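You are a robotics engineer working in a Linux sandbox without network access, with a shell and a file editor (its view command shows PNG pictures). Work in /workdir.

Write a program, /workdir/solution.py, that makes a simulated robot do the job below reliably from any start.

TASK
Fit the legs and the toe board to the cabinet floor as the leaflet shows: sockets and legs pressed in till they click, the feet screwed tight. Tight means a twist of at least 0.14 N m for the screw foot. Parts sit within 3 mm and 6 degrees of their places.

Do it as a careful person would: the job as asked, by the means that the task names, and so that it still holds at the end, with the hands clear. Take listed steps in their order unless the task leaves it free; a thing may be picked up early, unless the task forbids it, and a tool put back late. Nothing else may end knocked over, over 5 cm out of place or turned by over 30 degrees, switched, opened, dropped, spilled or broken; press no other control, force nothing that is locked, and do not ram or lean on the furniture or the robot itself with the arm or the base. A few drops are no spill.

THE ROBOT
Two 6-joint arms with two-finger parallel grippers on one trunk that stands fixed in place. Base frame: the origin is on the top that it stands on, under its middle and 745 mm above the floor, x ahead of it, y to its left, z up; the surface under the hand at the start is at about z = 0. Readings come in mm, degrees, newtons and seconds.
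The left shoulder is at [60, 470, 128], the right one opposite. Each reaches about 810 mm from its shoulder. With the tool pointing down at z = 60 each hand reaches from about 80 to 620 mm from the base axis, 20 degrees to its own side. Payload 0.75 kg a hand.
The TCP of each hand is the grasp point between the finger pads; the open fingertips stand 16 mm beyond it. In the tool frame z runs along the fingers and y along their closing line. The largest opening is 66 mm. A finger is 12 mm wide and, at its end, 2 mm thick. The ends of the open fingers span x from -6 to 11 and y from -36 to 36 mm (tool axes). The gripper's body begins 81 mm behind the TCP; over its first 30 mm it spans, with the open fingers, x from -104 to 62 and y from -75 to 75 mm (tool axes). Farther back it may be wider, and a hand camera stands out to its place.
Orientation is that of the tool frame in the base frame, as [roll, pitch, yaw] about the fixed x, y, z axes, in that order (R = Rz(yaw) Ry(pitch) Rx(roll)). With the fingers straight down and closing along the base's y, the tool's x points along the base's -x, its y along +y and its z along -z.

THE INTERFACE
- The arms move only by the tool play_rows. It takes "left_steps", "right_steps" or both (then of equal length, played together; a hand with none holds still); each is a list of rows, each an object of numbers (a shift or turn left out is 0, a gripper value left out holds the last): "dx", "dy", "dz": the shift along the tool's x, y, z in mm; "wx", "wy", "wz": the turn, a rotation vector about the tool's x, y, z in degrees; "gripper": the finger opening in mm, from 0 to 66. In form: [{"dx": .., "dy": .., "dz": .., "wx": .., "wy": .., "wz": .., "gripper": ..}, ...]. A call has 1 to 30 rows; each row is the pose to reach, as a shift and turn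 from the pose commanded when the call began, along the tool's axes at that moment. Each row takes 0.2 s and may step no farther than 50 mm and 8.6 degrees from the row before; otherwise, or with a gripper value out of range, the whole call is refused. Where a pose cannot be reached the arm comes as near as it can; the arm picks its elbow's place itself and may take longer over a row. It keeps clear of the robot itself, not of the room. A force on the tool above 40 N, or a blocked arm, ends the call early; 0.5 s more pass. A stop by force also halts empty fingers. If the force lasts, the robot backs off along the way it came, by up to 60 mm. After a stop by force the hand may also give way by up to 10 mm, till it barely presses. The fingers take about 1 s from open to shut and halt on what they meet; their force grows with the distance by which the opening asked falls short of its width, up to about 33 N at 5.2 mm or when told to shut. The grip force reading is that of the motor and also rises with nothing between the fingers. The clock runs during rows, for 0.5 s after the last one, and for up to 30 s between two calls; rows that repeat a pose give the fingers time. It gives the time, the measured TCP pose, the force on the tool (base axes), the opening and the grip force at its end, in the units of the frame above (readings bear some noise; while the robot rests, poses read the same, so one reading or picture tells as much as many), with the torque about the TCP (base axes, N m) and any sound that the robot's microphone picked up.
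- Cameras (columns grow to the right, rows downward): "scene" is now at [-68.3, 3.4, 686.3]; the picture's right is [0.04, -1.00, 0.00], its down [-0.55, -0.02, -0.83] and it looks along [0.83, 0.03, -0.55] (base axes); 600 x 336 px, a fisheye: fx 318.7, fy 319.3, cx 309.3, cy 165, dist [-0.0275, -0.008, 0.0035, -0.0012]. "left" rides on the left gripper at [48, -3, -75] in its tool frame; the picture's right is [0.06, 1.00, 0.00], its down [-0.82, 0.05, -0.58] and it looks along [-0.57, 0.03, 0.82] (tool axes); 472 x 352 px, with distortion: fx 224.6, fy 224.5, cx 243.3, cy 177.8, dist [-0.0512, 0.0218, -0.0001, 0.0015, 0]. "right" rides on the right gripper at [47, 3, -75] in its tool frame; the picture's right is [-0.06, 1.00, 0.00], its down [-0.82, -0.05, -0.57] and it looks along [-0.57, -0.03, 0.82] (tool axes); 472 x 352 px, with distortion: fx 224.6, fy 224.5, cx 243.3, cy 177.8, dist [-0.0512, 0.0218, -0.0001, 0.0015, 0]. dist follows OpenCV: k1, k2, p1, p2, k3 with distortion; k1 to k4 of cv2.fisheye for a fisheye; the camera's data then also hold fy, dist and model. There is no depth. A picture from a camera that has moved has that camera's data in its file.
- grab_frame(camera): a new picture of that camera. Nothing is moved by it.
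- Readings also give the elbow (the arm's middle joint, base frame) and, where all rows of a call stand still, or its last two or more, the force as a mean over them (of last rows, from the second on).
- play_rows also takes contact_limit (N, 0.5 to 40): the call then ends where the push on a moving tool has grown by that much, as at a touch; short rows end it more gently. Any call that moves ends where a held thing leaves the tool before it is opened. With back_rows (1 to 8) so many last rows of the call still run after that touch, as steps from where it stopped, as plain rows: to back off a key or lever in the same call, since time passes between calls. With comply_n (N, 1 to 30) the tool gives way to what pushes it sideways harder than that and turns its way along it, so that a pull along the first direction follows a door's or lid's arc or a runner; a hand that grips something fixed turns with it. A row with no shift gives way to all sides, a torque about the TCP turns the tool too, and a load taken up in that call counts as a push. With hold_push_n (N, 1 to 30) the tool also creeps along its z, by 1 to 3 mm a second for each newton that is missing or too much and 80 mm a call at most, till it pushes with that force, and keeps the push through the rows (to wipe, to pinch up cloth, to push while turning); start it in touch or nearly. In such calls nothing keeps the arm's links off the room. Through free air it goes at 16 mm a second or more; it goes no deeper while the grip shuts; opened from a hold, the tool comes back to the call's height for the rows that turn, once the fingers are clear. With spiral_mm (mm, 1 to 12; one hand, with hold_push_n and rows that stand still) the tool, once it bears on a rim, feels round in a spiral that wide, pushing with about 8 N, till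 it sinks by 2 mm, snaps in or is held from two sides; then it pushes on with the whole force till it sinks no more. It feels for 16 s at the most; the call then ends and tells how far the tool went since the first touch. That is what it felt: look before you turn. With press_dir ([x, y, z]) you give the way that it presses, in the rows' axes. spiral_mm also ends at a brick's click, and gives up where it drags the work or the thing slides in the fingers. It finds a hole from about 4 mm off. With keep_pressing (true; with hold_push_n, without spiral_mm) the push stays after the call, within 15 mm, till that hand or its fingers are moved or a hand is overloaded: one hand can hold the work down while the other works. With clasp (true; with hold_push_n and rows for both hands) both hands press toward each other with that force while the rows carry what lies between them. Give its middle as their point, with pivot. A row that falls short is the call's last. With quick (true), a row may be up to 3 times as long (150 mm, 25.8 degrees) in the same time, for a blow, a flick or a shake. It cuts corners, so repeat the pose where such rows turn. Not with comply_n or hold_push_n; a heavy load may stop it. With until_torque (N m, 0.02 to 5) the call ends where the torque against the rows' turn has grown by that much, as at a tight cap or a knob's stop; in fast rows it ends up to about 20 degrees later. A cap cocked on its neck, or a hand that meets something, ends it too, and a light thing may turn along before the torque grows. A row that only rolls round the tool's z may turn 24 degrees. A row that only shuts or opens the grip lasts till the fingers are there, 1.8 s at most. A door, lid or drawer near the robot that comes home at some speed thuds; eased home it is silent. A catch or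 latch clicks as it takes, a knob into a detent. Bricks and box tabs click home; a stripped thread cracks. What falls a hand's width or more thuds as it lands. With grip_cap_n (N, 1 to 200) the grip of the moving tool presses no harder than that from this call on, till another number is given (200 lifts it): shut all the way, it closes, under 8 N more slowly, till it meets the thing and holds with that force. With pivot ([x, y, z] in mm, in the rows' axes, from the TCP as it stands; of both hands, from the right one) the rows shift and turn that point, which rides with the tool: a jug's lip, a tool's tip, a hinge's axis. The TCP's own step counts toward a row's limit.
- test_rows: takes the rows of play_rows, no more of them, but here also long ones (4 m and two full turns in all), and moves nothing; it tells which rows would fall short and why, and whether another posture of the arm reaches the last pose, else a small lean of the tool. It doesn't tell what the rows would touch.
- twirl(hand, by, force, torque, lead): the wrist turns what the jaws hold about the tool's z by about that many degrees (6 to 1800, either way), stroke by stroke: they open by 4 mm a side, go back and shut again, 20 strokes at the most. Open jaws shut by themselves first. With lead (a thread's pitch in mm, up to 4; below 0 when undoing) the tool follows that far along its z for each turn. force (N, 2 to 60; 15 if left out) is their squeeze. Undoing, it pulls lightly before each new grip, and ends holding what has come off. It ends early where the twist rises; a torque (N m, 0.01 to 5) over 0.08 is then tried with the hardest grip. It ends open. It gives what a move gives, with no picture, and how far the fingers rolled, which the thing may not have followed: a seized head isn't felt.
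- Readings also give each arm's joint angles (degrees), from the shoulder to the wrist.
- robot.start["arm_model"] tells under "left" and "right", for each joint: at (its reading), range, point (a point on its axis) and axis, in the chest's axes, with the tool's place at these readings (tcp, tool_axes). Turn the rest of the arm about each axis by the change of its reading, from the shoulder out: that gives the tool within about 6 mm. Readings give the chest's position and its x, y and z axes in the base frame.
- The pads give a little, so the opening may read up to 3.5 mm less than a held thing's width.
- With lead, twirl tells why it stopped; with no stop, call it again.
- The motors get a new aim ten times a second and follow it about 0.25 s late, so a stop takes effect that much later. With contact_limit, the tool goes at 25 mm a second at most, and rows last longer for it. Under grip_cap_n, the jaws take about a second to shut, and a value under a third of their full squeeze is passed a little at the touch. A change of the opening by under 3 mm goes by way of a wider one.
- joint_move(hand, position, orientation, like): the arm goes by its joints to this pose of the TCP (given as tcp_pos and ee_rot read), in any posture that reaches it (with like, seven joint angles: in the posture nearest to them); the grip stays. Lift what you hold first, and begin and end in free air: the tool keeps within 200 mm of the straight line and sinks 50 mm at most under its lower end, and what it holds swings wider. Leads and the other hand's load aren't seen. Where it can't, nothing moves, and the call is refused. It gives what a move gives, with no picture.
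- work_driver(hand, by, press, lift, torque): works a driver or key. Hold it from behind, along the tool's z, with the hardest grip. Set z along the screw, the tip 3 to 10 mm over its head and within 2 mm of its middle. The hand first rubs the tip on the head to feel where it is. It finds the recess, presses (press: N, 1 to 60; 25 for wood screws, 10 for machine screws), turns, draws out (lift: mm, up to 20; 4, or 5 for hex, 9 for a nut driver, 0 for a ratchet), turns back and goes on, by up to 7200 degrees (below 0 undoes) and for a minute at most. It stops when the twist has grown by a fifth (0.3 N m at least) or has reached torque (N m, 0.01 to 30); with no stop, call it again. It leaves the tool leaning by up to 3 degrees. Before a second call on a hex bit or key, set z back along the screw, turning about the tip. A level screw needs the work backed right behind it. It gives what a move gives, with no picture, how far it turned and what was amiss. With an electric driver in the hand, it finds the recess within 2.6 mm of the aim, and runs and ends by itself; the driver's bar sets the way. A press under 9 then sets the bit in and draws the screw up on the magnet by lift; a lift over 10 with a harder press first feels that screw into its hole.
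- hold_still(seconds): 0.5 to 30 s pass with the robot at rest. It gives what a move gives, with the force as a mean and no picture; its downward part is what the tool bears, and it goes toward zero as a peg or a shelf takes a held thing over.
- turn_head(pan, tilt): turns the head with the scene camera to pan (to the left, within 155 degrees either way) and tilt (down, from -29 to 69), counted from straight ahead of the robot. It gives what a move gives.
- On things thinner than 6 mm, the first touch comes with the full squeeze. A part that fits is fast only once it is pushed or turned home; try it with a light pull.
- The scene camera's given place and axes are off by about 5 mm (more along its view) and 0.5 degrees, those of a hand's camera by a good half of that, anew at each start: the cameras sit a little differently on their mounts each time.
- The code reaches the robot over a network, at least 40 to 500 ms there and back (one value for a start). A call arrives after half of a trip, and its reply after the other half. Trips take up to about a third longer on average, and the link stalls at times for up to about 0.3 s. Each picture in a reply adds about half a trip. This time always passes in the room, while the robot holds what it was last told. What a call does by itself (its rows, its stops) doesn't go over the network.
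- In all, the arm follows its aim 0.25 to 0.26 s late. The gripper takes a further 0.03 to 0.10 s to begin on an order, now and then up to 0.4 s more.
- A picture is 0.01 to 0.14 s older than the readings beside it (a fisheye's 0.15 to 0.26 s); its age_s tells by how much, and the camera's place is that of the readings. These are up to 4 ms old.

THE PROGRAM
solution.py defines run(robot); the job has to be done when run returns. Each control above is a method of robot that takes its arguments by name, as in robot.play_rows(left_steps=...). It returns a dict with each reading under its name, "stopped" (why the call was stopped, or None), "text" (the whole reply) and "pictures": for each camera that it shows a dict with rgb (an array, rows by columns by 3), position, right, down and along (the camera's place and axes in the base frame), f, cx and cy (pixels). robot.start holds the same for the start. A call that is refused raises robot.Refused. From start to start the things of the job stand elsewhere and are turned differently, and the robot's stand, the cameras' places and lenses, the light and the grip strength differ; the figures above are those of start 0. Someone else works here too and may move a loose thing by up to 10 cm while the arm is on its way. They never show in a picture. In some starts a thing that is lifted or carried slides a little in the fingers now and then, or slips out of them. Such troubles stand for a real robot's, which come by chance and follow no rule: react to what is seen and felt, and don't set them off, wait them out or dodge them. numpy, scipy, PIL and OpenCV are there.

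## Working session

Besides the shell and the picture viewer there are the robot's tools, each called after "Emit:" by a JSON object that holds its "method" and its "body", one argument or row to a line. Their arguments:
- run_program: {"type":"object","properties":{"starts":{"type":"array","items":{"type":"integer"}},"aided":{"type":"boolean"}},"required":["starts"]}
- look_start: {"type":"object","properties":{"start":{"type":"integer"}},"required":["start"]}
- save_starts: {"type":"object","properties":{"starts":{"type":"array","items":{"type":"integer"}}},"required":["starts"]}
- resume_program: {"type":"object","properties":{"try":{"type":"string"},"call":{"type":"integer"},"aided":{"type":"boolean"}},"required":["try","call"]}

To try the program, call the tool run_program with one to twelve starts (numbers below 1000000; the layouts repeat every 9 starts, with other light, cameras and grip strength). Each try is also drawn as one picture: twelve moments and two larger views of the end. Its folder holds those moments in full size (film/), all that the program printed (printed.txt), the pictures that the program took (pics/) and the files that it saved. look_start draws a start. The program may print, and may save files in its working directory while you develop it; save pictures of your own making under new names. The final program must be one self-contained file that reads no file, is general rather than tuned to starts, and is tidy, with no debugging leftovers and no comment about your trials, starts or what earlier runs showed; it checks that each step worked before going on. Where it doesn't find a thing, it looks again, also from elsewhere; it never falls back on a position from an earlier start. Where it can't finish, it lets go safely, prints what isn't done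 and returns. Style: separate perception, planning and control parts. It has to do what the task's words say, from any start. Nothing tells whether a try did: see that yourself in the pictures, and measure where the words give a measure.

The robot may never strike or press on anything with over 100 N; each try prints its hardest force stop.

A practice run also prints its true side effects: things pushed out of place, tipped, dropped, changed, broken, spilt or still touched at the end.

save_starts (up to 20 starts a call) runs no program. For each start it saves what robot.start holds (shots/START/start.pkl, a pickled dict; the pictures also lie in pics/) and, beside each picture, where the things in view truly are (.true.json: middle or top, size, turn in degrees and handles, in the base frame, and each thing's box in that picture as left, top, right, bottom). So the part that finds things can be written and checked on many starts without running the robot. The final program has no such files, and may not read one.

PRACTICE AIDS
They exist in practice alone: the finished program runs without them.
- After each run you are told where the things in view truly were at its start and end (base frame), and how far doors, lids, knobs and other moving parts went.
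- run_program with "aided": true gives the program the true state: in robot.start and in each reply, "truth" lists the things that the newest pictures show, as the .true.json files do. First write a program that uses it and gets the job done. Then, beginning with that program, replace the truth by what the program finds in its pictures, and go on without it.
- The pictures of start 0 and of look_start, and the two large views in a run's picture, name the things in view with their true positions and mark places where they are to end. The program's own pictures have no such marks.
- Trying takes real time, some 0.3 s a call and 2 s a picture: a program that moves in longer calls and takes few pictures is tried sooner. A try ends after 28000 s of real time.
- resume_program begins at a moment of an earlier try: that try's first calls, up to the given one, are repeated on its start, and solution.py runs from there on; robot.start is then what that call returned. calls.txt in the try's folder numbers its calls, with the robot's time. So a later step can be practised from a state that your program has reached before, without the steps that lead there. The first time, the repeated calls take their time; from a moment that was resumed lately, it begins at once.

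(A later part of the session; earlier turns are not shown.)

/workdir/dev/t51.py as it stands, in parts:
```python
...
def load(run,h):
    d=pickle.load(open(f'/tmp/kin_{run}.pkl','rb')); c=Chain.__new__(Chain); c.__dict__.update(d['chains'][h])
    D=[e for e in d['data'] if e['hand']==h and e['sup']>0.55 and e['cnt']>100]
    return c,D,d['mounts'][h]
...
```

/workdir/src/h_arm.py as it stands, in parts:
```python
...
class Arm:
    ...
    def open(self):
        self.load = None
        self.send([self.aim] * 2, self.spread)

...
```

Emit:
{"method": "run_program", "body": {
  "starts": [729,730,731,732,733,734,735,736,737,738,739,744],
  "aided": false
}}

```text
start 729: the program ran to its end; ended at 1710 s after 716 calls; force stops 0; side effects: none; picture: runs/021_start729/film.png
truly, at the start (base frame, mm): toe clip middle [439.0, -150.0, 31.0], turned 90.0 degrees; toe clip middle [439.0, -235.0, 31.0], turned 90.0 degrees; short toe board middle [520.0, 435.0, 52.0], turned 180.0 degrees; leg socket middle [635.0, -150.0, 33.0], turned 90.0 degrees; cabinet leg middle [637.0, 280.0, 46.0], turned 90.0 degrees; screw foot middle [637.0, 358.0, 32.0], turned 90.0 degrees; leg socket middle [550.0, -150.0, 33.0], turned 90.0 degrees; cabinet leg middle [559.0, 280.0, 46.0], turned 90.0 degrees; screw foot middle [559.0, 358.0, 32.0], turned 90.0 degrees; leg socket middle [635.0, -235.0, 33.0], turned 90.0 degrees; cabinet leg middle [481.0, 280.0, 46.0], turned 90.0 degrees; screw foot middle [481.0, 358.0, 32.0], turned 90.0 degrees; leg socket middle [550.0, -235.0, 33.0], turned 90.0 degrees; cabinet leg middle [403.0, 280.0, 46.0], turned 90.0 degrees; screw foot middle [403.0, 358.0, 32.0], turned 90.0 degrees; legs leaflet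 middle [174.0, 25.0, 133.0], turned 90.0 degrees
truly, at the end (base frame, mm): toe clip middle [457.0, 176.0, 49.0], turned 90.0 degrees; toe clip middle [457.0, -34.0, 49.0], turned 90.0 degrees; short toe board middle [429.0, 71.0, 73.0], turned 90.0 degrees; leg socket middle [604.0, -34.0, 38.0], turned -18.0 degrees; cabinet leg middle [474.0, -34.0, 68.0], turned -68.0 degrees; screw foot middle [474.0, -34.0, 102.0], turned -109.0 degrees; leg socket middle [604.0, 176.0, 38.0], turned 13.0 degrees; cabinet leg middle [474.0, 176.0, 68.0], turned -48.0 degrees; screw foot middle [474.0, 176.0, 102.0], turned -91.0 degrees; cabinet leg middle [604.0, 176.0, 68.0], turned -36.0 degrees; screw foot middle [604.0, 176.0, 102.0], turned -90.0 degrees; cabinet leg middle [604.0, -34.0, 68.0], turned -131.0 degrees; screw foot middle [604.0, -34.0, 102.0], turned -108.0 degrees
done: sockets, legs, clips, feet and toe board are fitted
cpu 51 time 1710.1 calls 716

start 730: the program ran to its end; ended at 1577 s after 720 calls; force stops 0; side effects: none; picture: runs/021_start730/film.png
truly, at the start (base frame, mm): toe clip middle [439.0, -150.0, 31.0], turned 90.0 degrees; toe clip middle [439.0, -235.0, 31.0], turned 90.0 degrees; short toe board middle [520.0, 435.0, 52.0], turned 180.0 degrees; leg socket middle [635.0, -150.0, 33.0], turned 90.0 degrees; cabinet leg middle [637.0, 280.0, 46.0], turned 90.0 degrees; screw foot middle [637.0, 358.0, 32.0], turned 90.0 degrees; leg socket middle [550.0, -150.0, 33.0], turned 90.0 degrees; cabinet leg middle [559.0, 280.0, 46.0], turned 90.0 degrees; screw foot middle [559.0, 358.0, 32.0], turned 90.0 degrees; leg socket middle [635.0, -235.0, 33.0], turned 90.0 degrees; cabinet leg middle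 [481.0, 280.0, 46.0], turned 90.0 degrees; screw foot middle [481.0, 358.0, 32.0], turned 90.0 degrees; leg socket middle [550.0, -235.0, 33.0], turned 90.0 degrees; cabinet leg middle [403.0, 280.0, 46.0], turned 90.0 degrees; screw foot middle [403.0, 358.0, 32.0], turned 90.0 degrees
truly, at the end (base frame, mm): toe clip middle [457.0, 174.0, 49.0], turned 90.0 degrees; toe clip middle [458.0, -35.0, 49.0], turned 90.0 degrees; short toe board middle [429.0, 68.0, 73.0], turned 90.0 degrees; leg socket middle [604.0, -35.0, 38.0], turned -35.0 degrees; cabinet leg middle [474.0, -35.0, 68.0], turned -85.0 degrees; screw foot middle [474.0, -35.0, 102.0], turned -105.0 degrees; leg socket middle [604.0, 175.0, 38.0], turned -6.0 degrees; cabinet leg middle [604.0, 175.0, 68.0], turned -52.0 degrees; screw foot middle [604.0, 175.0, 102.0], turned -102.0 degrees; cabinet leg middle [474.0, 175.0, 68.0], turned -30.0 degrees; screw foot middle [474.0, 175.0, 102.0], turned -114.0 degrees; cabinet leg middle [604.0, -35.0, 68.0], turned -164.0 degrees; screw foot middle [604.0, -35.0, 102.0], turned -113.0 degrees
trouble: the right arm stopped in row 3 (right hand): the held thing left the tool; the commanded pose is now the measured one
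done: sockets, legs, clips, feet and toe board are fitted
cpu 69 time 1577.4 calls 720

start 731: the program ran to its end; ended at 1591 s after 761 calls; force stops 0; side effects: none; picture: runs/021_start731/film.png
truly, at the start (base frame, mm): toe clip middle [439.0, -150.0, 31.0], turned 90.0 degrees; toe clip middle [439.0, -235.0, 31.0], turned 90.0 degrees; short toe board middle [520.0, 435.0, 52.0], turned 180.0 degrees; leg socket middle [635.0, -150.0, 33.0], turned 90.0 degrees; cabinet leg middle [637.0, 280.0, 46.0], turned 90.0 degrees; screw foot middle [637.0, 358.0, 32.0], turned 90.0 degrees; leg socket middle [550.0, -150.0, 33.0], turned 90.0 degrees; cabinet leg middle [559.0, 280.0, 46.0], turned 90.0 degrees; screw foot middle [559.0, 358.0, 32.0], turned 90.0 degrees; leg socket middle [635.0, -235.0, 33.0], turned 90.0 degrees; cabinet leg middle [481.0, 280.0, 46.0], turned 90.0 degrees; screw foot middle [481.0, 358.0, 32.0], turned 90.0 degrees; leg socket middle [550.0, -235.0, 33.0], turned 90.0 degrees; cabinet leg middle [403.0, 280.0, 46.0], turned 90.0 degrees; screw foot middle [403.0, 358.0, 32.0], turned 90.0 degrees; legs leaflet middle [177.0, 20.0, 133.0], turned 89.0 degrees
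truly, at the end (base frame, mm): toe clip middle [458.0, 175.0, 49.0], turned 90.0 degrees; toe clip middle [459.0, -35.0, 49.0], turned 90.0 degrees; short toe board middle [431.0, 69.0, 73.0], turned 90.0 degrees; leg socket middle [604.0, -35.0, 38.0], turned -47.0 degrees; cabinet leg middle [474.0, -35.0, 68.0], turned -60.0 degrees; screw foot middle [474.0, -35.0, 102.0], turned -90.0 degrees; leg socket middle [604.0, 175.0, 38.0], turned 117.0 degrees; cabinet leg middle [604.0, 175.0, 68.0], turned 7.0 degrees; screw foot middle [604.0, 175.0, 102.0], turned -24.0 degrees; cabinet leg middle [474.0, 175.0, 68.0], turned -38.0 degrees; screw foot middle [474.0, 175.0, 102.0], turned -104.0 degrees; cabinet leg middle [604.0, -35.0, 68.0], turned -170.0 degrees; screw foot middle [604.0, -35.0, 102.0], turned -119.0 degrees
trouble: the foot is not felt to be tight
not done: a part was heard to pop out of its catch again
cpu 53 time 1591.3 calls 761

start 732: the program ran to its end; ended at 1794 s after 698 calls; force stops 0; side effects: none; picture: runs/021_start732/film.png
truly, at the start (base frame, mm): toe clip middle [439.0, -150.0, 31.0], turned 90.0 degrees; toe clip middle [439.0, -235.0, 31.0], turned 90.0 degrees; short toe board middle [520.0, 435.0, 52.0], turned 180.0 degrees; leg socket middle [635.0, -150.0, 33.0], turned 90.0 degrees; cabinet leg middle [637.0, 280.0, 46.0], turned 90.0 degrees; screw foot middle [637.0, 358.0, 32.0], turned 90.0 degrees; leg socket middle [550.0, -150.0, 33.0], turned 90.0 degrees; cabinet leg middle [559.0, 280.0, 46.0], turned 90.0 degrees; screw foot middle [559.0, 358.0, 32.0], turned 90.0 degrees; leg socket middle [635.0, -235.0, 33.0], turned 90.0 degrees; cabinet leg middle [481.0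, 280.0, 46.0], turned 90.0 degrees; screw foot middle [481.0, 358.0, 32.0], turned 90.0 degrees; leg socket middle [550.0, -235.0, 33.0], turned 90.0 degrees; cabinet leg middle [403.0, 280.0, 46.0], turned 90.0 degrees; screw foot middle [403.0, 358.0, 32.0], turned 90.0 degrees; legs leaflet middle [176.0, -11.0, 133.0], turned 89.0 degrees
truly, at the end (base frame, mm): toe clip middle [458.0, 176.0, 49.0], turned 91.0 degrees; toe clip middle [459.0, -34.0, 49.0], turned 90.0 degrees; short toe board middle [430.0, 71.0, 73.0], turned 90.0 degrees; leg socket middle [604.0, -34.0, 38.0], turned -31.0 degrees; cabinet leg middle [474.0, -34.0, 68.0], turned -56.0 degrees; screw foot middle [474.0, -34.0, 102.0], turned -111.0 degrees; cabinet leg middle [604.0, 176.0, 68.0], turned -43.0 degrees; screw foot middle [604.0, 176.0, 102.0], turned -88.0 degrees; leg socket middle [604.0, 176.0, 38.0], turned 28.0 degrees; screw foot middle [474.0, 176.0, 102.0], turned -114.0 degrees; cabinet leg middle [604.0, -34.0, 68.0], turned -149.0 degrees; screw foot middle [604.0, -34.0, 102.0], turned -108.0 degrees
done: sockets, legs, clips, feet and toe board are fitted
cpu 50 time 1793.5 calls 698

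start 733: the program ran to its end; ended at 1560 s after 737 calls; force stops 1, the hardest at 40 N; side effects: none; picture: runs/021_start733/film.png
truly, at the start (base frame, mm): toe clip middle [439.0, -150.0, 31.0], turned 90.0 degrees; toe clip middle [439.0, -235.0, 31.0], turned 90.0 degrees; short toe board middle [520.0, 435.0, 52.0], turned 180.0 degrees; leg socket middle [635.0, -150.0, 33.0], turned 90.0 degrees; cabinet leg middle [637.0, 280.0, 46.0], turned 90.0 degrees; screw foot middle [637.0, 358.0, 32.0], turned 90.0 degrees; leg socket middle [550.0, -150.0, 33.0], turned 90.0 degrees; cabinet leg middle [559.0, 280.0, 46.0], turned 90.0 degrees; screw foot middle [559.0, 358.0, 32.0], turned 90.0 degrees; leg socket middle [635.0, -235.0, 33.0], turned 90.0 degrees; cabinet leg middle [481.0, 280.0, 46.0], turned 90.0 degrees; screw foot middle [481.0, 358.0, 32.0], turned 90.0 degrees; leg socket middle [550.0, -235.0, 33.0], turned 90.0 degrees; cabinet leg middle [403.0, 280.0, 46.0], turned 90.0 degrees; screw foot middle [403.0, 358.0, 32.0], turned 90.0 degrees; legs leaflet middle [179.0, 61.0, 133.0], turned 88.0 degrees
truly, at the end (base frame, mm): toe clip middle [458.0, 175.0, 49.0], turned 90.0 degrees; toe clip middle [459.0, -35.0, 49.0], turned 90.0 degrees; short toe board middle [430.0, 70.0, 73.0], turned 90.0 degrees; cabinet leg middle [474.0, 175.0, 68.0], turned -40.0 degrees; screw foot middle [474.0, -35.0, 102.0], turned -106.0 degrees; cabinet leg middle [474.0, -35.0, 68.0], turned -62.0 degrees; screw foot middle [604.0, -35.0, 102.0], turned -158.0 degrees; leg socket middle [604.0, -35.0, 38.0], turned -8.0 degrees; cabinet leg middle [604.0, 175.0, 68.0], turned -37.0 degrees; screw foot middle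 [604.0, 175.0, 102.0], turned -91.0 degrees; leg socket middle [604.0, 175.0, 38.0], turned 24.0 degrees; cabinet leg middle [604.0, -35.0, 68.0], turned -148.0 degrees; screw foot middle [474.0, 175.0, 102.0], turned -105.0 degrees
trouble: the right arm stopped in row 4 (right hand): the force on the tool passed its limit at 40 N (the readings are from after the stop); the commanded pose is now the measured one
done: sockets, legs, clips, feet and toe board are fitted
cpu 49 time 1560.3 calls 737

start 734: the program ran to its end; ended at 1610 s after 697 calls; force stops 0; side effects: none; picture: runs/021_start734/film.png
truly, at the start (base frame, mm): toe clip middle [439.0, -150.0, 31.0], turned 90.0 degrees; toe clip middle [439.0, -235.0, 31.0], turned 90.0 degrees; short toe board middle [520.0, 435.0, 52.0], turned 180.0 degrees; leg socket middle [635.0, -150.0, 33.0], turned 90.0 degrees; cabinet leg middle [637.0, 280.0, 46.0], turned 90.0 degrees; screw foot middle [637.0, 358.0, 32.0], turned 90.0 degrees; leg socket middle [550.0, -150.0, 33.0], turned 90.0 degrees; cabinet leg middle [559.0, 280.0, 46.0], turned 90.0 degrees; screw foot middle [559.0, 358.0, 32.0], turned 90.0 degrees; leg socket middle [635.0, -235.0, 33.0], turned 90.0 degrees; cabinet leg middle [481.0, 280.0, 46.0], turned 90.0 degrees; screw foot middle [481.0, 358.0, 32.0], turned 90.0 degrees; leg socket middle [550.0, -235.0, 33.0], turned 90.0 degrees; cabinet leg middle [403.0, 280.0, 46.0], turned 90.0 degrees; screw foot middle [403.0, 358.0, 32.0], turned 90.0 degrees
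truly, at the end (base frame, mm): toe clip middle [458.0, 176.0, 49.0], turned 90.0 degrees; toe clip middle [457.0, -35.0, 49.0], turned 90.0 degrees; short toe board middle [430.0, 68.0, 73.0], turned 90.0 degrees; cabinet leg middle [604.0, -34.0, 68.0], turned 3.0 degrees; screw foot middle [474.0, -34.0, 102.0], turned -110.0 degrees; leg socket middle [604.0, 176.0, 38.0], turned -15.0 degrees; cabinet leg middle [474.0, -34.0, 68.0], turned -99.0 degrees; screw foot middle [604.0, 176.0, 102.0], turned -83.0 degrees; leg socket middle [604.0, -34.0, 38.0], turned -38.0 degrees; cabinet leg middle [604.0, 176.0, 68.0], turned -63.0 degrees; screw foot middle [474.0, 176.0, 102.0], turned -96.0 degrees; cabinet leg middle [474.0, 176.0, 68.0], turned -43.0 degrees; screw foot middle [604.0, -34.0, 102.0], turned -120.0 degrees
done: sockets, legs, clips, feet and toe board are fitted
cpu 52 time 1609.4 calls 697

start 735: the program ran to its end; ended at 1717 s after 824 calls; force stops 0; side effects: none; picture: runs/021_start735/film.png
truly, at the start (base frame, mm): toe clip middle [439.0, -150.0, 31.0], turned 90.0 degrees; toe clip middle [439.0, -235.0, 31.0], turned 90.0 degrees; short toe board middle [520.0, 435.0, 52.0], turned -180.0 degrees; leg socket middle [635.0, -150.0, 33.0], turned 90.0 degrees; cabinet leg middle [637.0, 280.0, 46.0], turned 90.0 degrees; screw foot middle [637.0, 358.0, 32.0], turned 90.0 degrees; leg socket middle [550.0, -150.0, 33.0], turned 90.0 degrees; cabinet leg middle [559.0, 280.0, 46.0], turned 90.0 degrees; screw foot middle [559.0, 358.0, 32.0], turned 90.0 degrees; leg socket middle [635.0, -235.0, 33.0], turned 90.0 degrees; cabinet leg middle [481.0, 280.0, 46.0], turned 90.0 degrees; screw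 foot middle [481.0, 358.0, 32.0], turned 90.0 degrees; leg socket middle [550.0, -235.0, 33.0], turned 90.0 degrees; cabinet leg middle [403.0, 280.0, 46.0], turned 90.0 degrees; screw foot middle [403.0, 358.0, 32.0], turned 90.0 degrees; legs leaflet middle [179.0, 187.0, 133.0], turned 88.0 degrees
truly, at the end (base frame, mm): toe clip middle [460.0, 190.0, 56.0], turned 79.0 degrees; toe clip middle [460.0, -33.0, 49.0], turned 85.0 degrees; short toe board middle [520.0, 435.0, 52.0], turned -180.0 degrees; leg socket middle [475.0, 183.0, 46.0], turned 131.0 degrees; cabinet leg middle [475.0, 194.0, 75.0], turned 67.0 degrees; screw foot middle [605.0, -34.0, 102.0], turned -128.0 degrees; leg socket middle [605.0, -34.0, 38.0], turned -98.0 degrees; cabinet leg middle [605.0, -34.0, 68.0], turned -100.0 degrees; screw foot middle [605.0, 176.0, 102.0], turned -104.0 degrees; leg socket middle [605.0, 176.0, 38.0], turned 22.0 degrees; cabinet leg middle [475.0, -34.0, 68.0], turned -64.0 degrees; screw foot middle [408.0, -202.0, 30.0], turned 17.0 degrees; leg socket middle [475.0, -34.0, 38.0], turned -4.0 degrees; cabinet leg middle [605.0, 176.0, 68.0], turned -38.0 degrees; screw foot middle [475.0, -34.0, 102.0], turned -88.0 degrees
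trouble: the leg is not to be seen at [259. 417.   0.]
trouble: the foot is not to be seen at [482. 182. 113.]
trouble: the right arm cannot reach [480. 179. 125.]
trouble: the foot is not to be seen at [482. 182. 113.]
trouble: the foot is not to be seen at [482. 182. 113.]
trouble: the foot is not to be seen at [ 405. -184.   36.]
not done: tighten the foot at the near left; fit the board; align the foot at the far right; align the foot at the near right; align the foot at the far left; align the foot at the near left; align the board; a part was heard to pop out of its catch again
cpu 130 time 1717.0 calls 824

start 736: the program ran to its end; ended at 1495 s after 684 calls; force stops 0; side effects: none; picture: runs/021_start736/film.png
truly, at the start (base frame, mm): toe clip middle [439.0, -150.0, 31.0], turned 90.0 degrees; toe clip middle [439.0, -235.0, 31.0], turned 90.0 degrees; short toe board middle [520.0, 435.0, 52.0], turned -180.0 degrees; leg socket middle [635.0, -150.0, 33.0], turned 90.0 degrees; cabinet leg middle [637.0, 280.0, 46.0], turned 90.0 degrees; screw foot middle [637.0, 358.0, 32.0], turned 90.0 degrees; leg socket middle [550.0, -150.0, 33.0], turned 90.0 degrees; cabinet leg middle [559.0, 280.0, 46.0], turned 90.0 degrees; screw foot middle [559.0, 358.0, 32.0], turned 90.0 degrees; leg socket middle [635.0, -235.0, 33.0], turned 90.0 degrees; cabinet leg middle [481.0, 280.0, 46.0], turned 90.0 degrees; screw foot middle [481.0, 358.0, 32.0], turned 90.0 degrees; leg socket middle [550.0, -235.0, 33.0], turned 90.0 degrees; cabinet leg middle [403.0, 280.0, 46.0], turned 90.0 degrees; screw foot middle [403.0, 358.0, 32.0], turned 90.0 degrees; cabinet floor panel middle [520.0, 70.0, 21.0], turned 90.0 degrees
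truly, at the end (base frame, mm): toe clip middle [458.0, 176.0, 49.0], turned 90.0 degrees; toe clip middle [458.0, -34.0, 49.0], turned 90.0 degrees; short toe board middle [430.0, 70.0, 73.0], turned 90.0 degrees; leg socket middle [605.0, -34.0, 38.0], turned -12.0 degrees; cabinet leg middle [475.0, -34.0, 68.0], turned -77.0 degrees; screw foot middle [475.0, -34.0, 102.0], turned -107.0 degrees; leg socket middle [605.0, 176.0, 38.0], turned 12.0 degrees; cabinet leg middle [605.0, 176.0, 68.0], turned -39.0 degrees; screw foot middle [605.0, 176.0, 102.0], turned -90.0 degrees; cabinet leg middle [475.0, 176.0, 68.0], turned -8.0 degrees; screw foot middle [475.0, 176.0, 102.0], turned -103.0 degrees; cabinet leg middle [605.0, -34.0, 68.0], turned -140.0 degrees; screw foot middle [605.0, -34.0, 102.0], turned -100.0 degrees
done: sockets, legs, clips, feet and toe board are fitted
cpu 49 time 1495.0 calls 684

start 737: the program ran to its end; ended at 1667 s after 740 calls; force stops 0; side effects: none; picture: runs/021_start737/film.png
truly, at the start (base frame, mm): toe clip middle [439.0, -150.0, 31.0], turned 90.0 degrees; toe clip middle [439.0, -235.0, 31.0], turned 90.0 degrees; short toe board middle [520.0, 435.0, 52.0], turned 180.0 degrees; leg socket middle [635.0, -150.0, 33.0], turned 90.0 degrees; cabinet leg middle [637.0, 280.0, 46.0], turned 90.0 degrees; screw foot middle [637.0, 358.0, 32.0], turned 90.0 degrees; leg socket middle [550.0, -150.0, 33.0], turned 90.0 degrees; cabinet leg middle [559.0, 280.0, 46.0], turned 90.0 degrees; screw foot middle [559.0, 358.0, 32.0], turned 90.0 degrees; leg socket middle [635.0, -235.0, 33.0], turned 90.0 degrees; cabinet leg middle [481.0, 280.0, 46.0], turned 90.0 degrees; screw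 foot middle [481.0, 358.0, 32.0], turned 90.0 degrees; leg socket middle [550.0, -235.0, 33.0], turned 90.0 degrees; cabinet leg middle [403.0, 280.0, 46.0], turned 90.0 degrees; screw foot middle [403.0, 358.0, 32.0], turned 90.0 degrees; cabinet floor panel middle [520.0, 70.0, 21.0], turned 90.0 degrees
truly, at the end (base frame, mm): toe clip middle [458.0, 175.0, 49.0], turned 90.0 degrees; toe clip middle [458.0, -35.0, 49.0], turned 90.0 degrees; short toe board middle [431.0, 70.0, 73.0], turned 90.0 degrees; leg socket middle [605.0, -35.0, 38.0], turned 6.0 degrees; cabinet leg middle [475.0, -35.0, 68.0], turned -34.0 degrees; screw foot middle [475.0, -35.0, 102.0], turned -147.0 degrees; leg socket middle [604.0, 175.0, 38.0], turned -54.0 degrees; cabinet leg middle [604.0, 175.0, 68.0], turned -96.0 degrees; screw foot middle [605.0, -35.0, 102.0], turned 163.0 degrees; cabinet leg middle [474.0, 175.0, 68.0], turned -52.0 degrees; screw foot middle [604.0, 175.0, 102.0], turned -149.0 degrees; cabinet leg middle [605.0, -35.0, 68.0], turned -152.0 degrees; screw foot middle [474.0, 175.0, 102.0], turned -106.0 degrees
done: sockets, legs, clips, feet and toe board are fitted
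cpu 54 time 1666.5 calls 740

start 738: the program ran to its end; ended at 1700 s after 729 calls; force stops 0; side effects: none; picture: runs/021_start738/film.png
truly, at the start (base frame, mm): toe clip middle [439.0, -150.0, 31.0], turned 90.0 degrees; toe clip middle [439.0, -235.0, 31.0], turned 90.0 degrees; short toe board middle [520.0, 435.0, 52.0], turned 180.0 degrees; leg socket middle [635.0, -150.0, 33.0], turned 90.0 degrees; cabinet leg middle [637.0, 280.0, 46.0], turned 90.0 degrees; screw foot middle [637.0, 358.0, 32.0], turned 90.0 degrees; leg socket middle [550.0, -150.0, 33.0], turned 90.0 degrees; cabinet leg middle [559.0, 280.0, 46.0], turned 90.0 degrees; screw foot middle [559.0, 358.0, 32.0], turned 90.0 degrees; leg socket middle [635.0, -235.0, 33.0], turned 90.0 degrees; cabinet leg middle [481.0, 280.0, 46.0], turned 90.0 degrees; screw foot middle [481.0, 358.0, 32.0], turned 90.0 degrees; leg socket middle [550.0, -235.0, 33.0], turned 90.0 degrees; cabinet leg middle [403.0, 280.0, 46.0], turned 90.0 degrees; screw foot middle [403.0, 358.0, 32.0], turned 90.0 degrees; legs leaflet middle [174.0, 25.0, 133.0], turned 90.0 degrees
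truly, at the end (base frame, mm): toe clip middle [458.0, 176.0, 49.0], turned 90.0 degrees; toe clip middle [458.0, -34.0, 49.0], turned 90.0 degrees; short toe board middle [431.0, 68.0, 73.0], turned 90.0 degrees; leg socket middle [604.0, -34.0, 38.0], turned -21.0 degrees; screw foot middle [474.0, -34.0, 102.0], turned -119.0 degrees; leg socket middle [604.0, 176.0, 38.0], turned -18.0 degrees; cabinet leg middle [604.0, 176.0, 68.0], turned -35.0 degrees; screw foot middle [604.0, 176.0, 102.0], turned -99.0 degrees; screw foot middle [474.0, 176.0, 102.0], turned -93.0 degrees; cabinet leg middle [604.0, -34.0, 68.0], turned -148.0 degrees; screw foot middle [604.0, -34.0, 102.0], turned -98.0 degrees
done: sockets, legs, clips, feet and toe board are fitted
cpu 53 time 1700.0 calls 729

start 739: the program ran to its end; ended at 1674 s after 732 calls; force stops 1, the hardest at 40 N; side effects: none; picture: runs/021_start739/film.png
truly, at the start (base frame, mm): toe clip middle [439.0, -150.0, 31.0], turned 90.0 degrees; toe clip middle [439.0, -235.0, 31.0], turned 90.0 degrees; short toe board middle [520.0, 435.0, 52.0], turned -180.0 degrees; leg socket middle [635.0, -150.0, 33.0], turned 90.0 degrees; cabinet leg middle [637.0, 280.0, 46.0], turned 90.0 degrees; screw foot middle [637.0, 358.0, 32.0], turned 90.0 degrees; leg socket middle [550.0, -150.0, 33.0], turned 90.0 degrees; cabinet leg middle [559.0, 280.0, 46.0], turned 90.0 degrees; screw foot middle [559.0, 358.0, 32.0], turned 90.0 degrees; leg socket middle [635.0, -235.0, 33.0], turned 90.0 degrees; cabinet leg middle [481.0, 280.0, 46.0], turned 90.0 degrees; screw foot middle [481.0, 358.0, 32.0], turned 90.0 degrees; leg socket middle [550.0, -235.0, 33.0], turned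 90.0 degrees; cabinet leg middle [403.0, 280.0, 46.0], turned 90.0 degrees; screw foot middle [403.0, 358.0, 32.0], turned 90.0 degrees; legs leaflet middle [176.0, 58.0, 133.0], turned 93.0 degrees
truly, at the end (base frame, mm): toe clip middle [457.0, 176.0, 49.0], turned 90.0 degrees; toe clip middle [457.0, -34.0, 49.0], turned 90.0 degrees; short toe board middle [429.0, 70.0, 73.0], turned 90.0 degrees; leg socket middle [604.0, -34.0, 38.0], turned -11.0 degrees; cabinet leg middle [474.0, -34.0, 68.0], turned -74.0 degrees; screw foot middle [474.0, -34.0, 102.0], turned -108.0 degrees; cabinet leg middle [604.0, 176.0, 68.0], turned -96.0 degrees; screw foot middle [604.0, 176.0, 102.0], turned -141.0 degrees; cabinet leg middle [474.0, 176.0, 68.0], turned -19.0 degrees; screw foot middle [474.0, 176.0, 102.0], turned -112.0 degrees; leg socket middle [604.0, 176.0, 38.0], turned -38.0 degrees; cabinet leg middle [604.0, -34.0, 68.0], turned -142.0 degrees; screw foot middle [604.0, -34.0, 102.0], turned -106.0 degrees
trouble: the right arm stopped in row 4 (right hand): the force on the tool passed its limit at 40 N (the readings are from after the stop); the commanded pose is now the measured one
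done: sockets, legs, clips, feet and toe board are fitted
cpu 50 time 1674.1 calls 732

start 744: the program ran to its end; ended at 1838 s after 863 calls; force stops 0; side effects: none; picture: runs/021_start744/film.png
truly, at the start (base frame, mm): toe clip middle [439.0, -150.0, 31.0], turned 90.0 degrees; toe clip middle [439.0, -235.0, 31.0], turned 90.0 degrees; short toe board middle [520.0, 435.0, 52.0], turned -180.0 degrees; leg socket middle [635.0, -150.0, 33.0], turned 90.0 degrees; cabinet leg middle [637.0, 280.0, 46.0], turned 90.0 degrees; screw foot middle [637.0, 358.0, 32.0], turned 90.0 degrees; leg socket middle [550.0, -150.0, 33.0], turned 90.0 degrees; cabinet leg middle [559.0, 280.0, 46.0], turned 90.0 degrees; screw foot middle [559.0, 358.0, 32.0], turned 90.0 degrees; leg socket middle [635.0, -235.0, 33.0], turned 90.0 degrees; cabinet leg middle [481.0, 280.0, 46.0], turned 90.0 degrees; screw foot middle [481.0, 358.0, 32.0], turned 90.0 degrees; leg socket middle [550.0, -235.0, 33.0], turned 90.0 degrees; cabinet leg middle [403.0, 280.0, 46.0], turned 90.0 degrees; screw foot middle [403.0, 358.0, 32.0], turned 90.0 degrees
truly, at the end (base frame, mm): toe clip middle [458.0, 176.0, 49.0], turned 90.0 degrees; toe clip middle [459.0, -35.0, 49.0], turned 91.0 degrees; short toe board middle [430.0, 69.0, 73.0], turned 90.0 degrees; leg socket middle [604.0, 176.0, 38.0], turned 29.0 degrees; cabinet leg middle [474.0, -34.0, 68.0], turned -55.0 degrees; screw foot middle [604.0, -34.0, 102.0], turned -94.0 degrees; leg socket middle [604.0, -34.0, 38.0], turned -51.0 degrees; cabinet leg middle [604.0, -34.0, 68.0], turned -52.0 degrees; screw foot middle [604.0, 176.0, 102.0], turned -87.0 degrees; leg socket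 middle [474.0, 176.0, 38.0], turned 12.0 degrees; cabinet leg middle [604.0, 176.0, 68.0], turned -54.0 degrees; screw foot middle [474.0, 176.0, 102.0], turned 87.0 degrees; leg socket middle [474.0, -34.0, 38.0], turned -8.0 degrees; cabinet leg middle [474.0, 176.0, 68.0], turned -44.0 degrees; screw foot middle [474.0, -34.0, 102.0], turned -70.0 degrees
trouble: the foot is not to be seen at [474. 173. 118.]
not done: a part was heard to pop out of its catch again
cpu 73 time 1837.5 calls 863
```

```bash
cd /workdir; for s in 731 735 744; do echo "=== $s"; grep -n "pop" runs/021_start$s/trace.txt | head -3; python3 - <<EOF
import pickle
log=pickle.load(open('runs/021_start$s/log.pkl','rb'))
for n,name,k,r in log:
    if name!='state' and r.get('heard') and ('pop' in str(r['heard']) or 'thud' in str(r['heard'])): print(n,name,list(k),r['heard'],r['time_s'])
EOF
done; for s in 733 739; do echo "=== $s"; grep -n -B12 -A6 '!!' runs/021_start$s/trace.txt | cut -c1-220; done
```

```text
=== 731
330: 580  1191   stroke> [ 42. -23. -83.  60.] push 22.0 twist 0.22 miss [-0.8  0.  -4.1] ['pop']
332: 583  1197    bear> 22.0 miss [ 1.2 -0.4  0.4] z 0.0 F [ 6.1 -2.8 25.4] w 45.0 ['pop']
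333: 586  1204   stroke> [ 42. -23. -83.  60.] push 22.0 twist 0.23 miss [-0.4 -0.7 -0.3] ['pop']
578 play_rows ['left_steps'] pop 1188.4
=== 735
307 play_rows ['left_steps'] pop, pop 551.7
=== 744
290 play_rows ['left_steps'] pop 524.4
=== 733
66- 102   182   look> r [ 0.1 -0.2  0.5 -0.   0.  -0.1] sup 0.77/216 socket [ 635.6 -235.1   24.9] lean [-0.  0.] 0.80/106 
67- 104   185   settle> [ 0.1 -0.2  0.2]
68- 105   186  take_hold> w 40.8 miss [-0.2  0.3 -0.6]
69- 106   188  put_in [605. -35.  30.] tilt 42 daz 2
70- 108   191   look> r [ 0.   0.3 -0.2 -0.  -0.  -0. ] sup 0.88/218 socket [604.4 -33.2  55.4] lean [-0.7 -0.6] 0.75/88 
71- 110   194   settle> [-0.1 -0.2 -0.8]
72- 111   196   bear> 2 miss [0.5 0.8 3.3] z 38.3 F [-1.5 -1.1  8.4] w 40.8 []
73- 112   197   bear> 3 miss [0.9 1.1 5.8] z 35.8 F [-2.6 -1.9 12.4] w 40.8 []
74- 113   198   bear> 8 miss [1.7 2.  5.1] z 35.1 F [ 2.1  1.7 15.9] w 40.8 []
75- 114   200   bear> 14 miss [2.2 2.6 4.3] z 34.3 F [12.4  9.8 17.5] w 40.8 []
76- 115   201   bear> 20 miss [2.4 3.3 3.3] z 33.3 F [ 9.5  7.  17.6] w 40.8 []
77- 116   203   bear> 26 miss [2.2 3.5 0.4] z 30.4 F [20.4 17.5 26.6] w 40.8 ['snap']
78: 117   204   !! bear Trouble the right arm stopped in row 4 (right hand): the force on the tool passed its limit at 40 N (the readings are from after the stop); the commanded pose is now the measured one
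79- 117   204 free_hand right socket [605.2 -34.8  30.4] lean [-0.8 -0.7] w 40.8
80- 121   209  resync> True
81- 125   217   find> ['easel [178.8  60.9   0.1] lean [ 0. -0.] yaw -1.6 z1.00 sup 0.89']
82- 125   217  glance> easel [(array([178.8,  60.9,   0.1]), np.float64(0.89))] missing {}
83- 125   217  find> []
84- 125   217 take_stock> missing {} last foot [636.1 356.9  34. ] lean [0. 0.] 0.77
=== 739
64- 100   193  take_hold right cost 1.4 socket [ 635.7 -149.7   25. ] lean [ 0. -0.] tilt 36 daz -8 pad [ 0. -0. 16.] op 66.0
65- 103   203   look> r [ 0.2  0.   0.   0.1  0.1 -0. ] sup 0.90/296 socket [ 635.3 -149.8   25. ] lean [-0.  0.] 0.79/111 
66- 105   206   settle> [-0.7  0.6 -1.1]
67- 106   208  take_hold> w 40.2 miss [-1.   0.9 -1.9]
68- 107   210  put_in [605. -35.  30.] tilt 36 daz 2
69- 109   212   look> r [ 0.4 -0.   0.1  0.   0.   0. ] sup 0.90/206 socket [603.4 -34.   56.2] lean [-1.6 -1.5] 0.74/89 
70- 111   216   settle> [ 0.7 -0.3 -0.1]
71- 112   218   bear> 2 miss [0.6 0.8 1.4] z 36.4 F [-0.4 -0.4  7.7] w 40.2 []
72- 113   220   bear> 3 miss [1.3 1.4 5.7] z 35.7 F [ 7.   4.1 13.5] w 40.2 []
73- 114   221   bear> 8 miss [2.2 2.5 5.4] z 35.4 F [-1.7 -1.7 11.7] w 40.2 []
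74- 115   223   bear> 14 miss [2.8 3.1 4.5] z 34.5 F [14.8 11.7 20.1] w 40.2 []
75- 116   224   bear> 20 miss [2.2 2.7 0.4] z 30.4 F [20.7 17.  23.2] w 39.9 ['snap']
76: 117   226   !! bear Trouble the right arm stopped in row 4 (right hand): the force on the tool passed its limit at 40 N (the readings are from after the stop); the commanded pose is now the measured one
77- 117   226 free_hand right socket [604.6 -35.3  30.6] lean [-0.9 -1. ] w 39.9
78- 121   232  resync> True
79- 125   240   find> ['easel [175.2  57.9  -0. ] lean [-0. -0.] yaw 2.7 z1.00 sup 0.79']
80- 125   240  glance> easel [(array([175.2,  57.9,  -0. ]), np.float64(0.79))] missing {}
81- 125   240  find> []
82- 125   240 take_stock> missing {} last leg [403.5 278.4  12. ] lean [0. 0.] 0.57
```

```bash
cd /workdir; for p in "735 270 320" "744 255 305"; do set -- $p; echo "=== $1"; awk -v a=$2 -v b=$3 '$1>=a && $1<=b' runs/021_start$1/trace.txt | cut -c1-250; done
```

```text
=== 735
 273   486   look> l [ 0.1 -0.1  0.  -0.  -0.  -0. ] sup 0.89/648 leg [474.4 175.7  33.8] lean [ 0.2 -0.3] 0.70/124 
 273   486 fit> ok
 273   486 fit ==== clip 0
 273   486  take_hold right cost 8.0 clip [ 456.4 -150.5   38. ] lean [0. 0.] yaw 0.1 tilt 36 daz -18 pad [0. 0. 9.] op 62
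 276   496   look> r [ 0.1  0.1 -0.4 -0.   0.2 -0.1] sup 0.82/477 clip [ 455.7 -149.9   38.3] lean [-0. -0.] yaw 0.0 0.79/179 
 278   498   settle> [ 1.  -0.6  0.4]
 279   500  take_hold> w 41.0 miss [-0.6 -0.6 -1.7]
 280   502  put_down [450.  70.  56.] z-axis [0. 0. 1.] tilt 36 daz -34
 282   506   look> r [ 0.2 -0.5  0.6 -0.1  0.  -0. ] sup 0.68/477 clip [451.8  71.7  72.5] lean [-1.7 -1.2] yaw -1.1 0.57/263 
 284   510   bear> 1.0 miss [ 0.2  1.6 -0.9] z 54.1 F [ 6.4 12.6  7.4] w 41.0 []
 288   514   look> r [ 0.   0.1 -0.1 -0.   0.1  0. ] sup 0.80/476 clip [459.   72.3  39.3] lean [24.2  1.1] yaw 2.2 0.68/202 
 288   514  take_hold left cost 3.3 clip [459.   72.3  39.3] lean [24.2  1.1] yaw 2.2 tilt 36 daz 37 pad [0. 0. 9.] op 62
 291   525   look> l [ 0.4 -0.2  0.6  0.   0.  -0. ] sup 0.73/384 clip [459.1  72.5  39.2] lean [24.2  1. ] yaw 2.0 0.74/209 
 293   528   settle> [-0.6  0.5 -1. ]
 294   530  take_hold> w 41.0 miss [-0.5  0.6 -1.3]
 295   531  put_in [475. 175.  56.] tilt 60 daz 25
 297   534   look> l [-0.   0.1 -0.1  0.   0.  -0. ] sup 0.71/235 clip [474.  174.7 113.1] lean [0.  0.1] yaw -0.1 0.58/88  | leg [474.4 175.7  33.8] lean [ 0.2 -0.8] 0.44/17 
 297   534     second opinion clip [473.7 175.5 111.7] lean [ 1.4 -1.2] yaw 0.7 0.68 
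 298   536   settle> [-0.1  0.4 -0.1]
 299   538   bear> 2 miss [-0.2  0.6 -3.1] z 92.9 F [1.2 0.  2.5] w 41.0 []
 300   539   bear> 1.0 miss [ 0.1  0.5 -2.4] z 78.2 F [ 1.6 -1.6  3.3] w 41.0 []
 301   541   bear> 1.0 miss [-0.3  0.5 -1.9] z 66.5 F [ 1.5 -0.7  2.6] w 41.0 []
 302   542   bear> 1.0 miss [0.  0.5 0.2] z 56.1 F [ 1.4 -2.2  5.5] w 41.0 []
 306   547   look> l [-0.1 -0.2 -0.4 -0.  -0.1  0. ] sup 0.68/258 clip [475.5 176.1  56. ] lean [-0.6  0.2] yaw 0.9 0.58/131 
 306   547 fit> ok
 306   547 fit ==== clip 1
 306   547  take_hold right cost 0.9 clip [ 456.9 -235.6   38. ] lean [0. 0.] yaw 0.2 tilt 18 daz -0 pad [0. 0. 9.] op 62
 309   556   look> r [ 0.1  0.4 -0.1  0.1 -0.   0. ] sup 0.82/449 clip [ 455.8 -235.    38.3] lean [-0. -0.] yaw 0.0 0.82/194 
 311   558   settle> [ 0.3 -0.1  0.2]
 312   559  take_hold> w 41.8 miss [-0.4 -0.3 -1.3]
 313   561  put_in [475. -35.  56.] tilt 18 daz -16
 315   564   look> r [-0.5 -1.3 -0.   0.  -0.   0. ] sup 0.70/593 clip [475.4 -36.7 114.5] lean [-1.1 -0.3] yaw -0.5 0.55/281  | leg [474.7 -35.5  34.7] lean [-0.2  0. ] 0.70/54 
 316   566   settle> [-0.6 -0.1  0.7]
 317   568   bear> 2 miss [-0.2  0.1 -4.1] z 91.9 F [4.7 4.8 4. ] w 41.8 []
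 318   569   bear> 1.0 miss [-0.9  0.1 -1.3] z 78.6 F [1.7 2.5 4. ] w 41.8 []
 319   571   bear> 1.0 miss [-0.9  0.8 -2. ] z 65.9 F [2.  1.6 3.3] w 41.8 []
 320   572   bear> 1.0 miss [-1.   1.  -0.2] z 55.8 F [1.8 2.7 7.6] w 41.8 []
=== 744
 257   464   look> r [ 0.  -0.1 -0.5 -0.1  0.1 -0. ] sup 0.79/454 clip [ 456.4 -150.4   38.2] lean [-0. -0.] yaw 0.1 0.75/169 
 258   466   settle> [-0.3  0.1  1. ]
 259   467  take_hold> w 41.4 miss [-0.8 -0.1  0.3]
 260   468  put_down [450.  70.  56.] z-axis [0. 0. 1.] tilt 36 daz -35
 262   473   look> r [ 0.7 -0.2  0.8  0.   0.  -0.1] sup 0.66/474 clip [451.5  71.5  70.2] lean [-2.  -0.4] yaw -0.6 0.59/254 
 264   477   bear> 1.0 miss [ 0.6  1.1 -2.3] z 52.7 F [ 6.6 11.9  6. ] w 41.0 []
 268   481   look> r [-0.1 -0.2 -0.1  0.   0.1  0. ] sup 0.62/472 clip [458.9  71.8  39.3] lean [24.2  0.4] yaw 1.2 0.47/176 
 268   481  take_hold left cost 3.1 clip [458.9  71.8  39.3] lean [24.2  0.4] yaw 1.2 tilt 36 daz 37 pad [0. 0. 9.] op 62
 271   493   look> l [-0.1  0.5  0.4 -0.   0.   0.1] sup 0.67/378 clip [458.5  71.9  39.4] lean [24.2  0.6] yaw 1.5 0.55/198 
 273   496   settle> [0.4 0.1 1. ]
 274   497  take_hold> w 41.4 miss [1.  0.1 0.9]
 275   499  put_in [475. 175.  56.] tilt 60 daz 26
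 277   502   look> l [ 0.2 -0.  -0.2  0.1 -0.   0.1] sup 0.64/259 clip [475.  173.6 114.6] lean [-0.1 -0.2] yaw -0.1 0.53/108  | leg [474.8 175.2  34.3] lean [ 0.4 -0.3] 0.42/18 
 277   502     second opinion clip [475.  174.5 114.5] lean [ 0.  -0.3] yaw 0.8 0.67 
 281   508   settle> [-0.   0.9  1.5]
 282   510   bear> 2 miss [-0.6  0.6 -3.7] z 92.3 F [ 0.5 -1.3  1.4] w 41.4 []
 283   512   bear> 1.0 miss [ 0.5  1.2 -1.7] z 78.5 F [ 1.8 -0.7  3.7] w 41.4 []
 284   513   bear> 1.0 miss [ 0.9  1.7 -1.6] z 66.5 F [ 2.3 -1.4  3.5] w 41.4 []
 285   514   bear> 1.0 miss [1.2 1.7 1.2] z 57.2 F [-1.5  1.7  7.1] w 41.4 []
 289   519   look> l [-0.  -0.  -0.2 -0.  -0.   0. ] sup 0.68/265 clip [475.8 174.6  56.7] lean [-2.5 -0.1] yaw -0.9 0.54/129 
 289   519 fit> ok
 289   519 fit ==== clip 1
 289   519  take_hold right cost 0.9 clip [ 456.9 -235.1   38. ] lean [0. 0.] yaw 0.8 tilt 18 daz 0 pad [0. 0. 9.] op 62
 292   528   look> r [-0.3  0.9 -0.2  0.1 -0.   0. ] sup 0.80/412 clip [ 456.6 -235.2   38.1] lean [-0. -0.] yaw 0.2 0.80/184 
 294   531   settle> [ 0.3 -0.3 -0.6]
 295   533  take_hold> w 42.2 miss [-0.  -0.2 -1.8]
 296   534  put_in [475. -35.  56.] tilt 18 daz -17
 298   538   look> r [-0.1 -1.2 -0.2  0.  -0.1 -0.1] sup 0.69/610 clip [475.7 -34.9 117.7] lean [-0.7 -0.9] yaw 0.2 0.50/263  | leg [474.6 -35.4  34.5] lean [ 0.  -0.2] 0.65/63 
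 299   540   settle> [ 0.2 -0.1 -0.1]
 300   542   bear> 2 miss [-0.1 -0.2 -1.9] z 94.1 F [4.2 4.9 4.2] w 42.2 []
 301   544   bear> 1.0 miss [-0.2 -0.7 -2.6] z 78.8 F [3.4 4.1 3.1] w 42.2 []
 302   545   bear> 1.0 miss [-0.1 -0.4 -2. ] z 66.7 F [2.3 2.8 3.7] w 42.2 []
 303   546   bear> 1.0 miss [ 0.1  0.2 -0.4] z 55.6 F [2.8 2.3 5.3] w 42.2 []
```

```bash
cd /workdir; awk '$1>=505 && $1<=640' runs/021_start731/trace.txt | cut -c1-200
```

```text
 505  1000    settle> [0.2 0.8 0.9]
 506  1002    bear> 2 miss [-0.2  0.1  0.6] z 115.6 F [16.  -9.   1.8] w 44.8 []
 507  1004    bear> 1.0 miss [0.1 0.  0.3] z 113.3 F [ 3.5 -2.   7.8] w 44.8 []
 511  1008    look> l [-0.  -0.1 -0.1 -0.  -0.  -0. ] sup 0.76/321 foot [604.9 175.2 113.4] lean [-0.4  0.1] 0.83/93 
 511  1008  fit> ok
 511  1008  screw foot [604.9 175.2 113.4] lean [-0.4  0.1]
 513  1011   look> l [ 0.2  0.1  0.1 -0.   0.  -0. ] sup 0.74/410 foot [604.8 175.3 113.5] lean [-0.5  0.3] 0.78/97 
 516  1020    settle> [0.4 1.4 0.2]
 521  1032   stroke> [ 42.  27. -83. 110.] push 4.0 twist 0.24 miss [ 0.4 -1.1 -3.3] []
 522  1037    settle> [0.8 1.6 1. ]
 527  1049   stroke> [ 42.  27. -83. 110.] push 4.0 twist 0.26 miss [-0.4 -0.6  0.2] []
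 528  1054    settle> [0.2 0.9 1. ]
 533  1066   stroke> [ 42.  27. -83. 110.] push 4.0 twist 0.19 miss [ 0.4 -1.   0.3] []
 534  1071    settle> [0.2 0.5 0.8]
 539  1083   stroke> [ 42.  27. -83. 110.] push 4.0 twist 0.23 miss [-0.1 -0.6 -0.1] []
 540  1088    settle> [-0.2  0.7  1.3]
 545  1100   stroke> [ 42.  27. -83. 110.] push 4.0 twist 0.23 miss [ 0.1 -1.2  1.3] []
 546  1104    settle> [0.1 0.6 1.2]
 551  1117   stroke> [ 42.  27. -83. 110.] push 4.0 twist 0.20 miss [ 0.4 -1.   1. ] []
 552  1121    settle> [0.3 0.6 0.7]
 557  1133   stroke> [ 42.  27. -83. 110.] push 4.0 twist 0.25 miss [ 0.5 -0.7  0.9] []
 558  1138    settle> [0.4 0.4 0.3]
 563  1150   stroke> [ 42.  27. -83. 110.] push 4.0 twist 0.23 miss [-0.1 -0.7  0.4] []
 564  1155    settle> [0.8 0.6 0.2]
 569  1167   stroke> [ 42.  27. -83. 110.] push 4.0 twist 0.19 miss [ 0.1 -0.8  0.3] []
 570  1170    settle> [-0.1 -0.7  0.3]
 574  1178   stroke> [ 42. -33. -83.  50.] push 4.0 twist 0.25 miss [-0.8 -1.5  1.9] []
 575  1181    settle> [ 0.9  0.4 -0.1]
 577  1184    bear> 22.0 miss [ 0.5  0.4 -1.7] z 0.0 F [ 2.5 -1.4 23.6] w 45.2 []
 580  1191   stroke> [ 42. -23. -83.  60.] push 22.0 twist 0.22 miss [-0.8  0.  -4.1] ['pop']
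 581  1194    settle> [ 1.1 -0.2  1.1]
 583  1197    bear> 22.0 miss [ 1.2 -0.4  0.4] z 0.0 F [ 6.1 -2.8 25.4] w 45.0 ['pop']
 586  1204   stroke> [ 42. -23. -83.  60.] push 22.0 twist 0.23 miss [-0.4 -0.7 -0.3] ['pop']
 587  1207    settle> [0.3 0.3 0.3]
 589  1210    bear> 22.0 miss [-0.1  0.  -1.4] z 0.0 F [-2.8  0.6 23. ] w 45.6 ['pop']
 592  1217   stroke> [ 42. -23. -83.  60.] push 22.0 twist 0.21 miss [ 0.4  0.6 -1.7] ['pop']
 593  1220    settle> [ 1.3 -0.3  1. ]
 595  1223    bear> 22.0 miss [1.3 0.2 0.5] z 0.0 F [ 6.  -3.5 26. ] w 45.4 ['pop']
 598  1230   stroke> [ 42. -23. -83.  60.] push 22.0 twist 0.20 miss [ 0.3  0.5 -0.6] ['pop']
 599  1233    settle> [1.7 0.1 0.6]
 601  1235    bear> 22.0 miss [ 1.7 -0.2 -0.6] z 0.0 F [ 8.8 -5.  27. ] w 44.8 ['pop']
 604  1242   stroke> [ 42. -23. -83.  60.] push 22.0 twist 0.14 miss [ 0.6 -0.4 -0.4] ['pop']
 606  1244   look> l [-0.  -0.1  0.   0.  -0.1  0. ] sup 0.84/498 foot [604.6 175.3 104.2] lean [-0.1  0.2] 0.89/119 
 606  1244  !! screw Trouble the foot is not felt to be tight
 606  1244 free_hand left None w 63.8
 611  1252   find> ['easel [176.7  20.   -0.1] lean [-0.  0.] yaw -0.6 z1.00 sup 0.84']
 611  1252  glance> easel [(array([176.7,  20. ,  -0.1]), np.float64(0.84))] missing {}
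 611  1252  find> []
 611  1252 take_stock> missing {} last foot [480.9 358.   34. ] lean [0. 0.] 0.73
 611  1252 tighten ==== foot 2
 611  1252  fit ==== foot 2
 611  1252  fit> ok
 611  1252  screw foot [604.6 175.3 104.2] lean [-0.1  0.2]
 613  1258   look> l [-0.1  0.   0.   0.   0.  -0. ] sup 0.78/382 foot [604.6 174.9 104.4] lean [-0.4  0.4] 0.81/102 
 616  1265    settle> [ 0.8  0.2 -0.2]
 618  1268    bear> 22.0 miss [ 0.5  0.1 -1.3] z 0.0 F [ 5.2 -4.  25.9] w 45.2 ['pop']
 621  1275   stroke> [ 42. -23. -83.  60.] push 22.0 twist 0.18 miss [-0.2  0.3 -2.5] ['pop']
 622  1278    settle> [ 0.4 -0.1  0.2]
 624  1281    bear> 22.0 miss [ 0.5  0.1 -2.1] z 0.0 F [ 7.1 -3.4 25.1] w 45.6 ['pop']
 627  1288   stroke> [ 42. -23. -83.  60.] push 22.0 twist 0.21 miss [-0.7  0.2 -1.9] ['pop']
 628  1291    settle> [ 1.3 -0.4  0. ]
 630  1294    bear> 22.0 miss [ 0.7 -0.1 -1.3] z 0.0 F [-0.9 -1.2 23.1] w 45.4 ['pop']
 633  1301   stroke> [ 42. -23. -83.  60.] push 22.0 twist 0.19 miss [-1.  -0.4 -0.6] ['pop']
 635  1302   look> l [-0.2 -0.2  0.   0.  -0.1  0. ] sup 0.84/505 foot [604.7 175.3 104.3] lean [-0.3  0.3] 0.87/117 
 635  1302 tighten> ok
 635  1302 tighten ==== foot 0
 635  1302  fit ==== foot 0
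 635  1302   take_hold left cost 1.2 foot [480.9 358.   34. ] lean [0. 0.] tilt 18 daz 34 pad [ 0. -0.  8.] op 64
 637  1308    look> l [ 0.2 -0.6 -0.3  0.  -0.   0.1] sup 0.87/238 foot [481.6 358.   34. ] lean [-0.  0.] 0.84/113 
 639  1311    settle> [ 0.5  0.5 -0.4]
 640  1313   take_hold> w 45.4 miss [ 0.5  1.1 -0.9]
```

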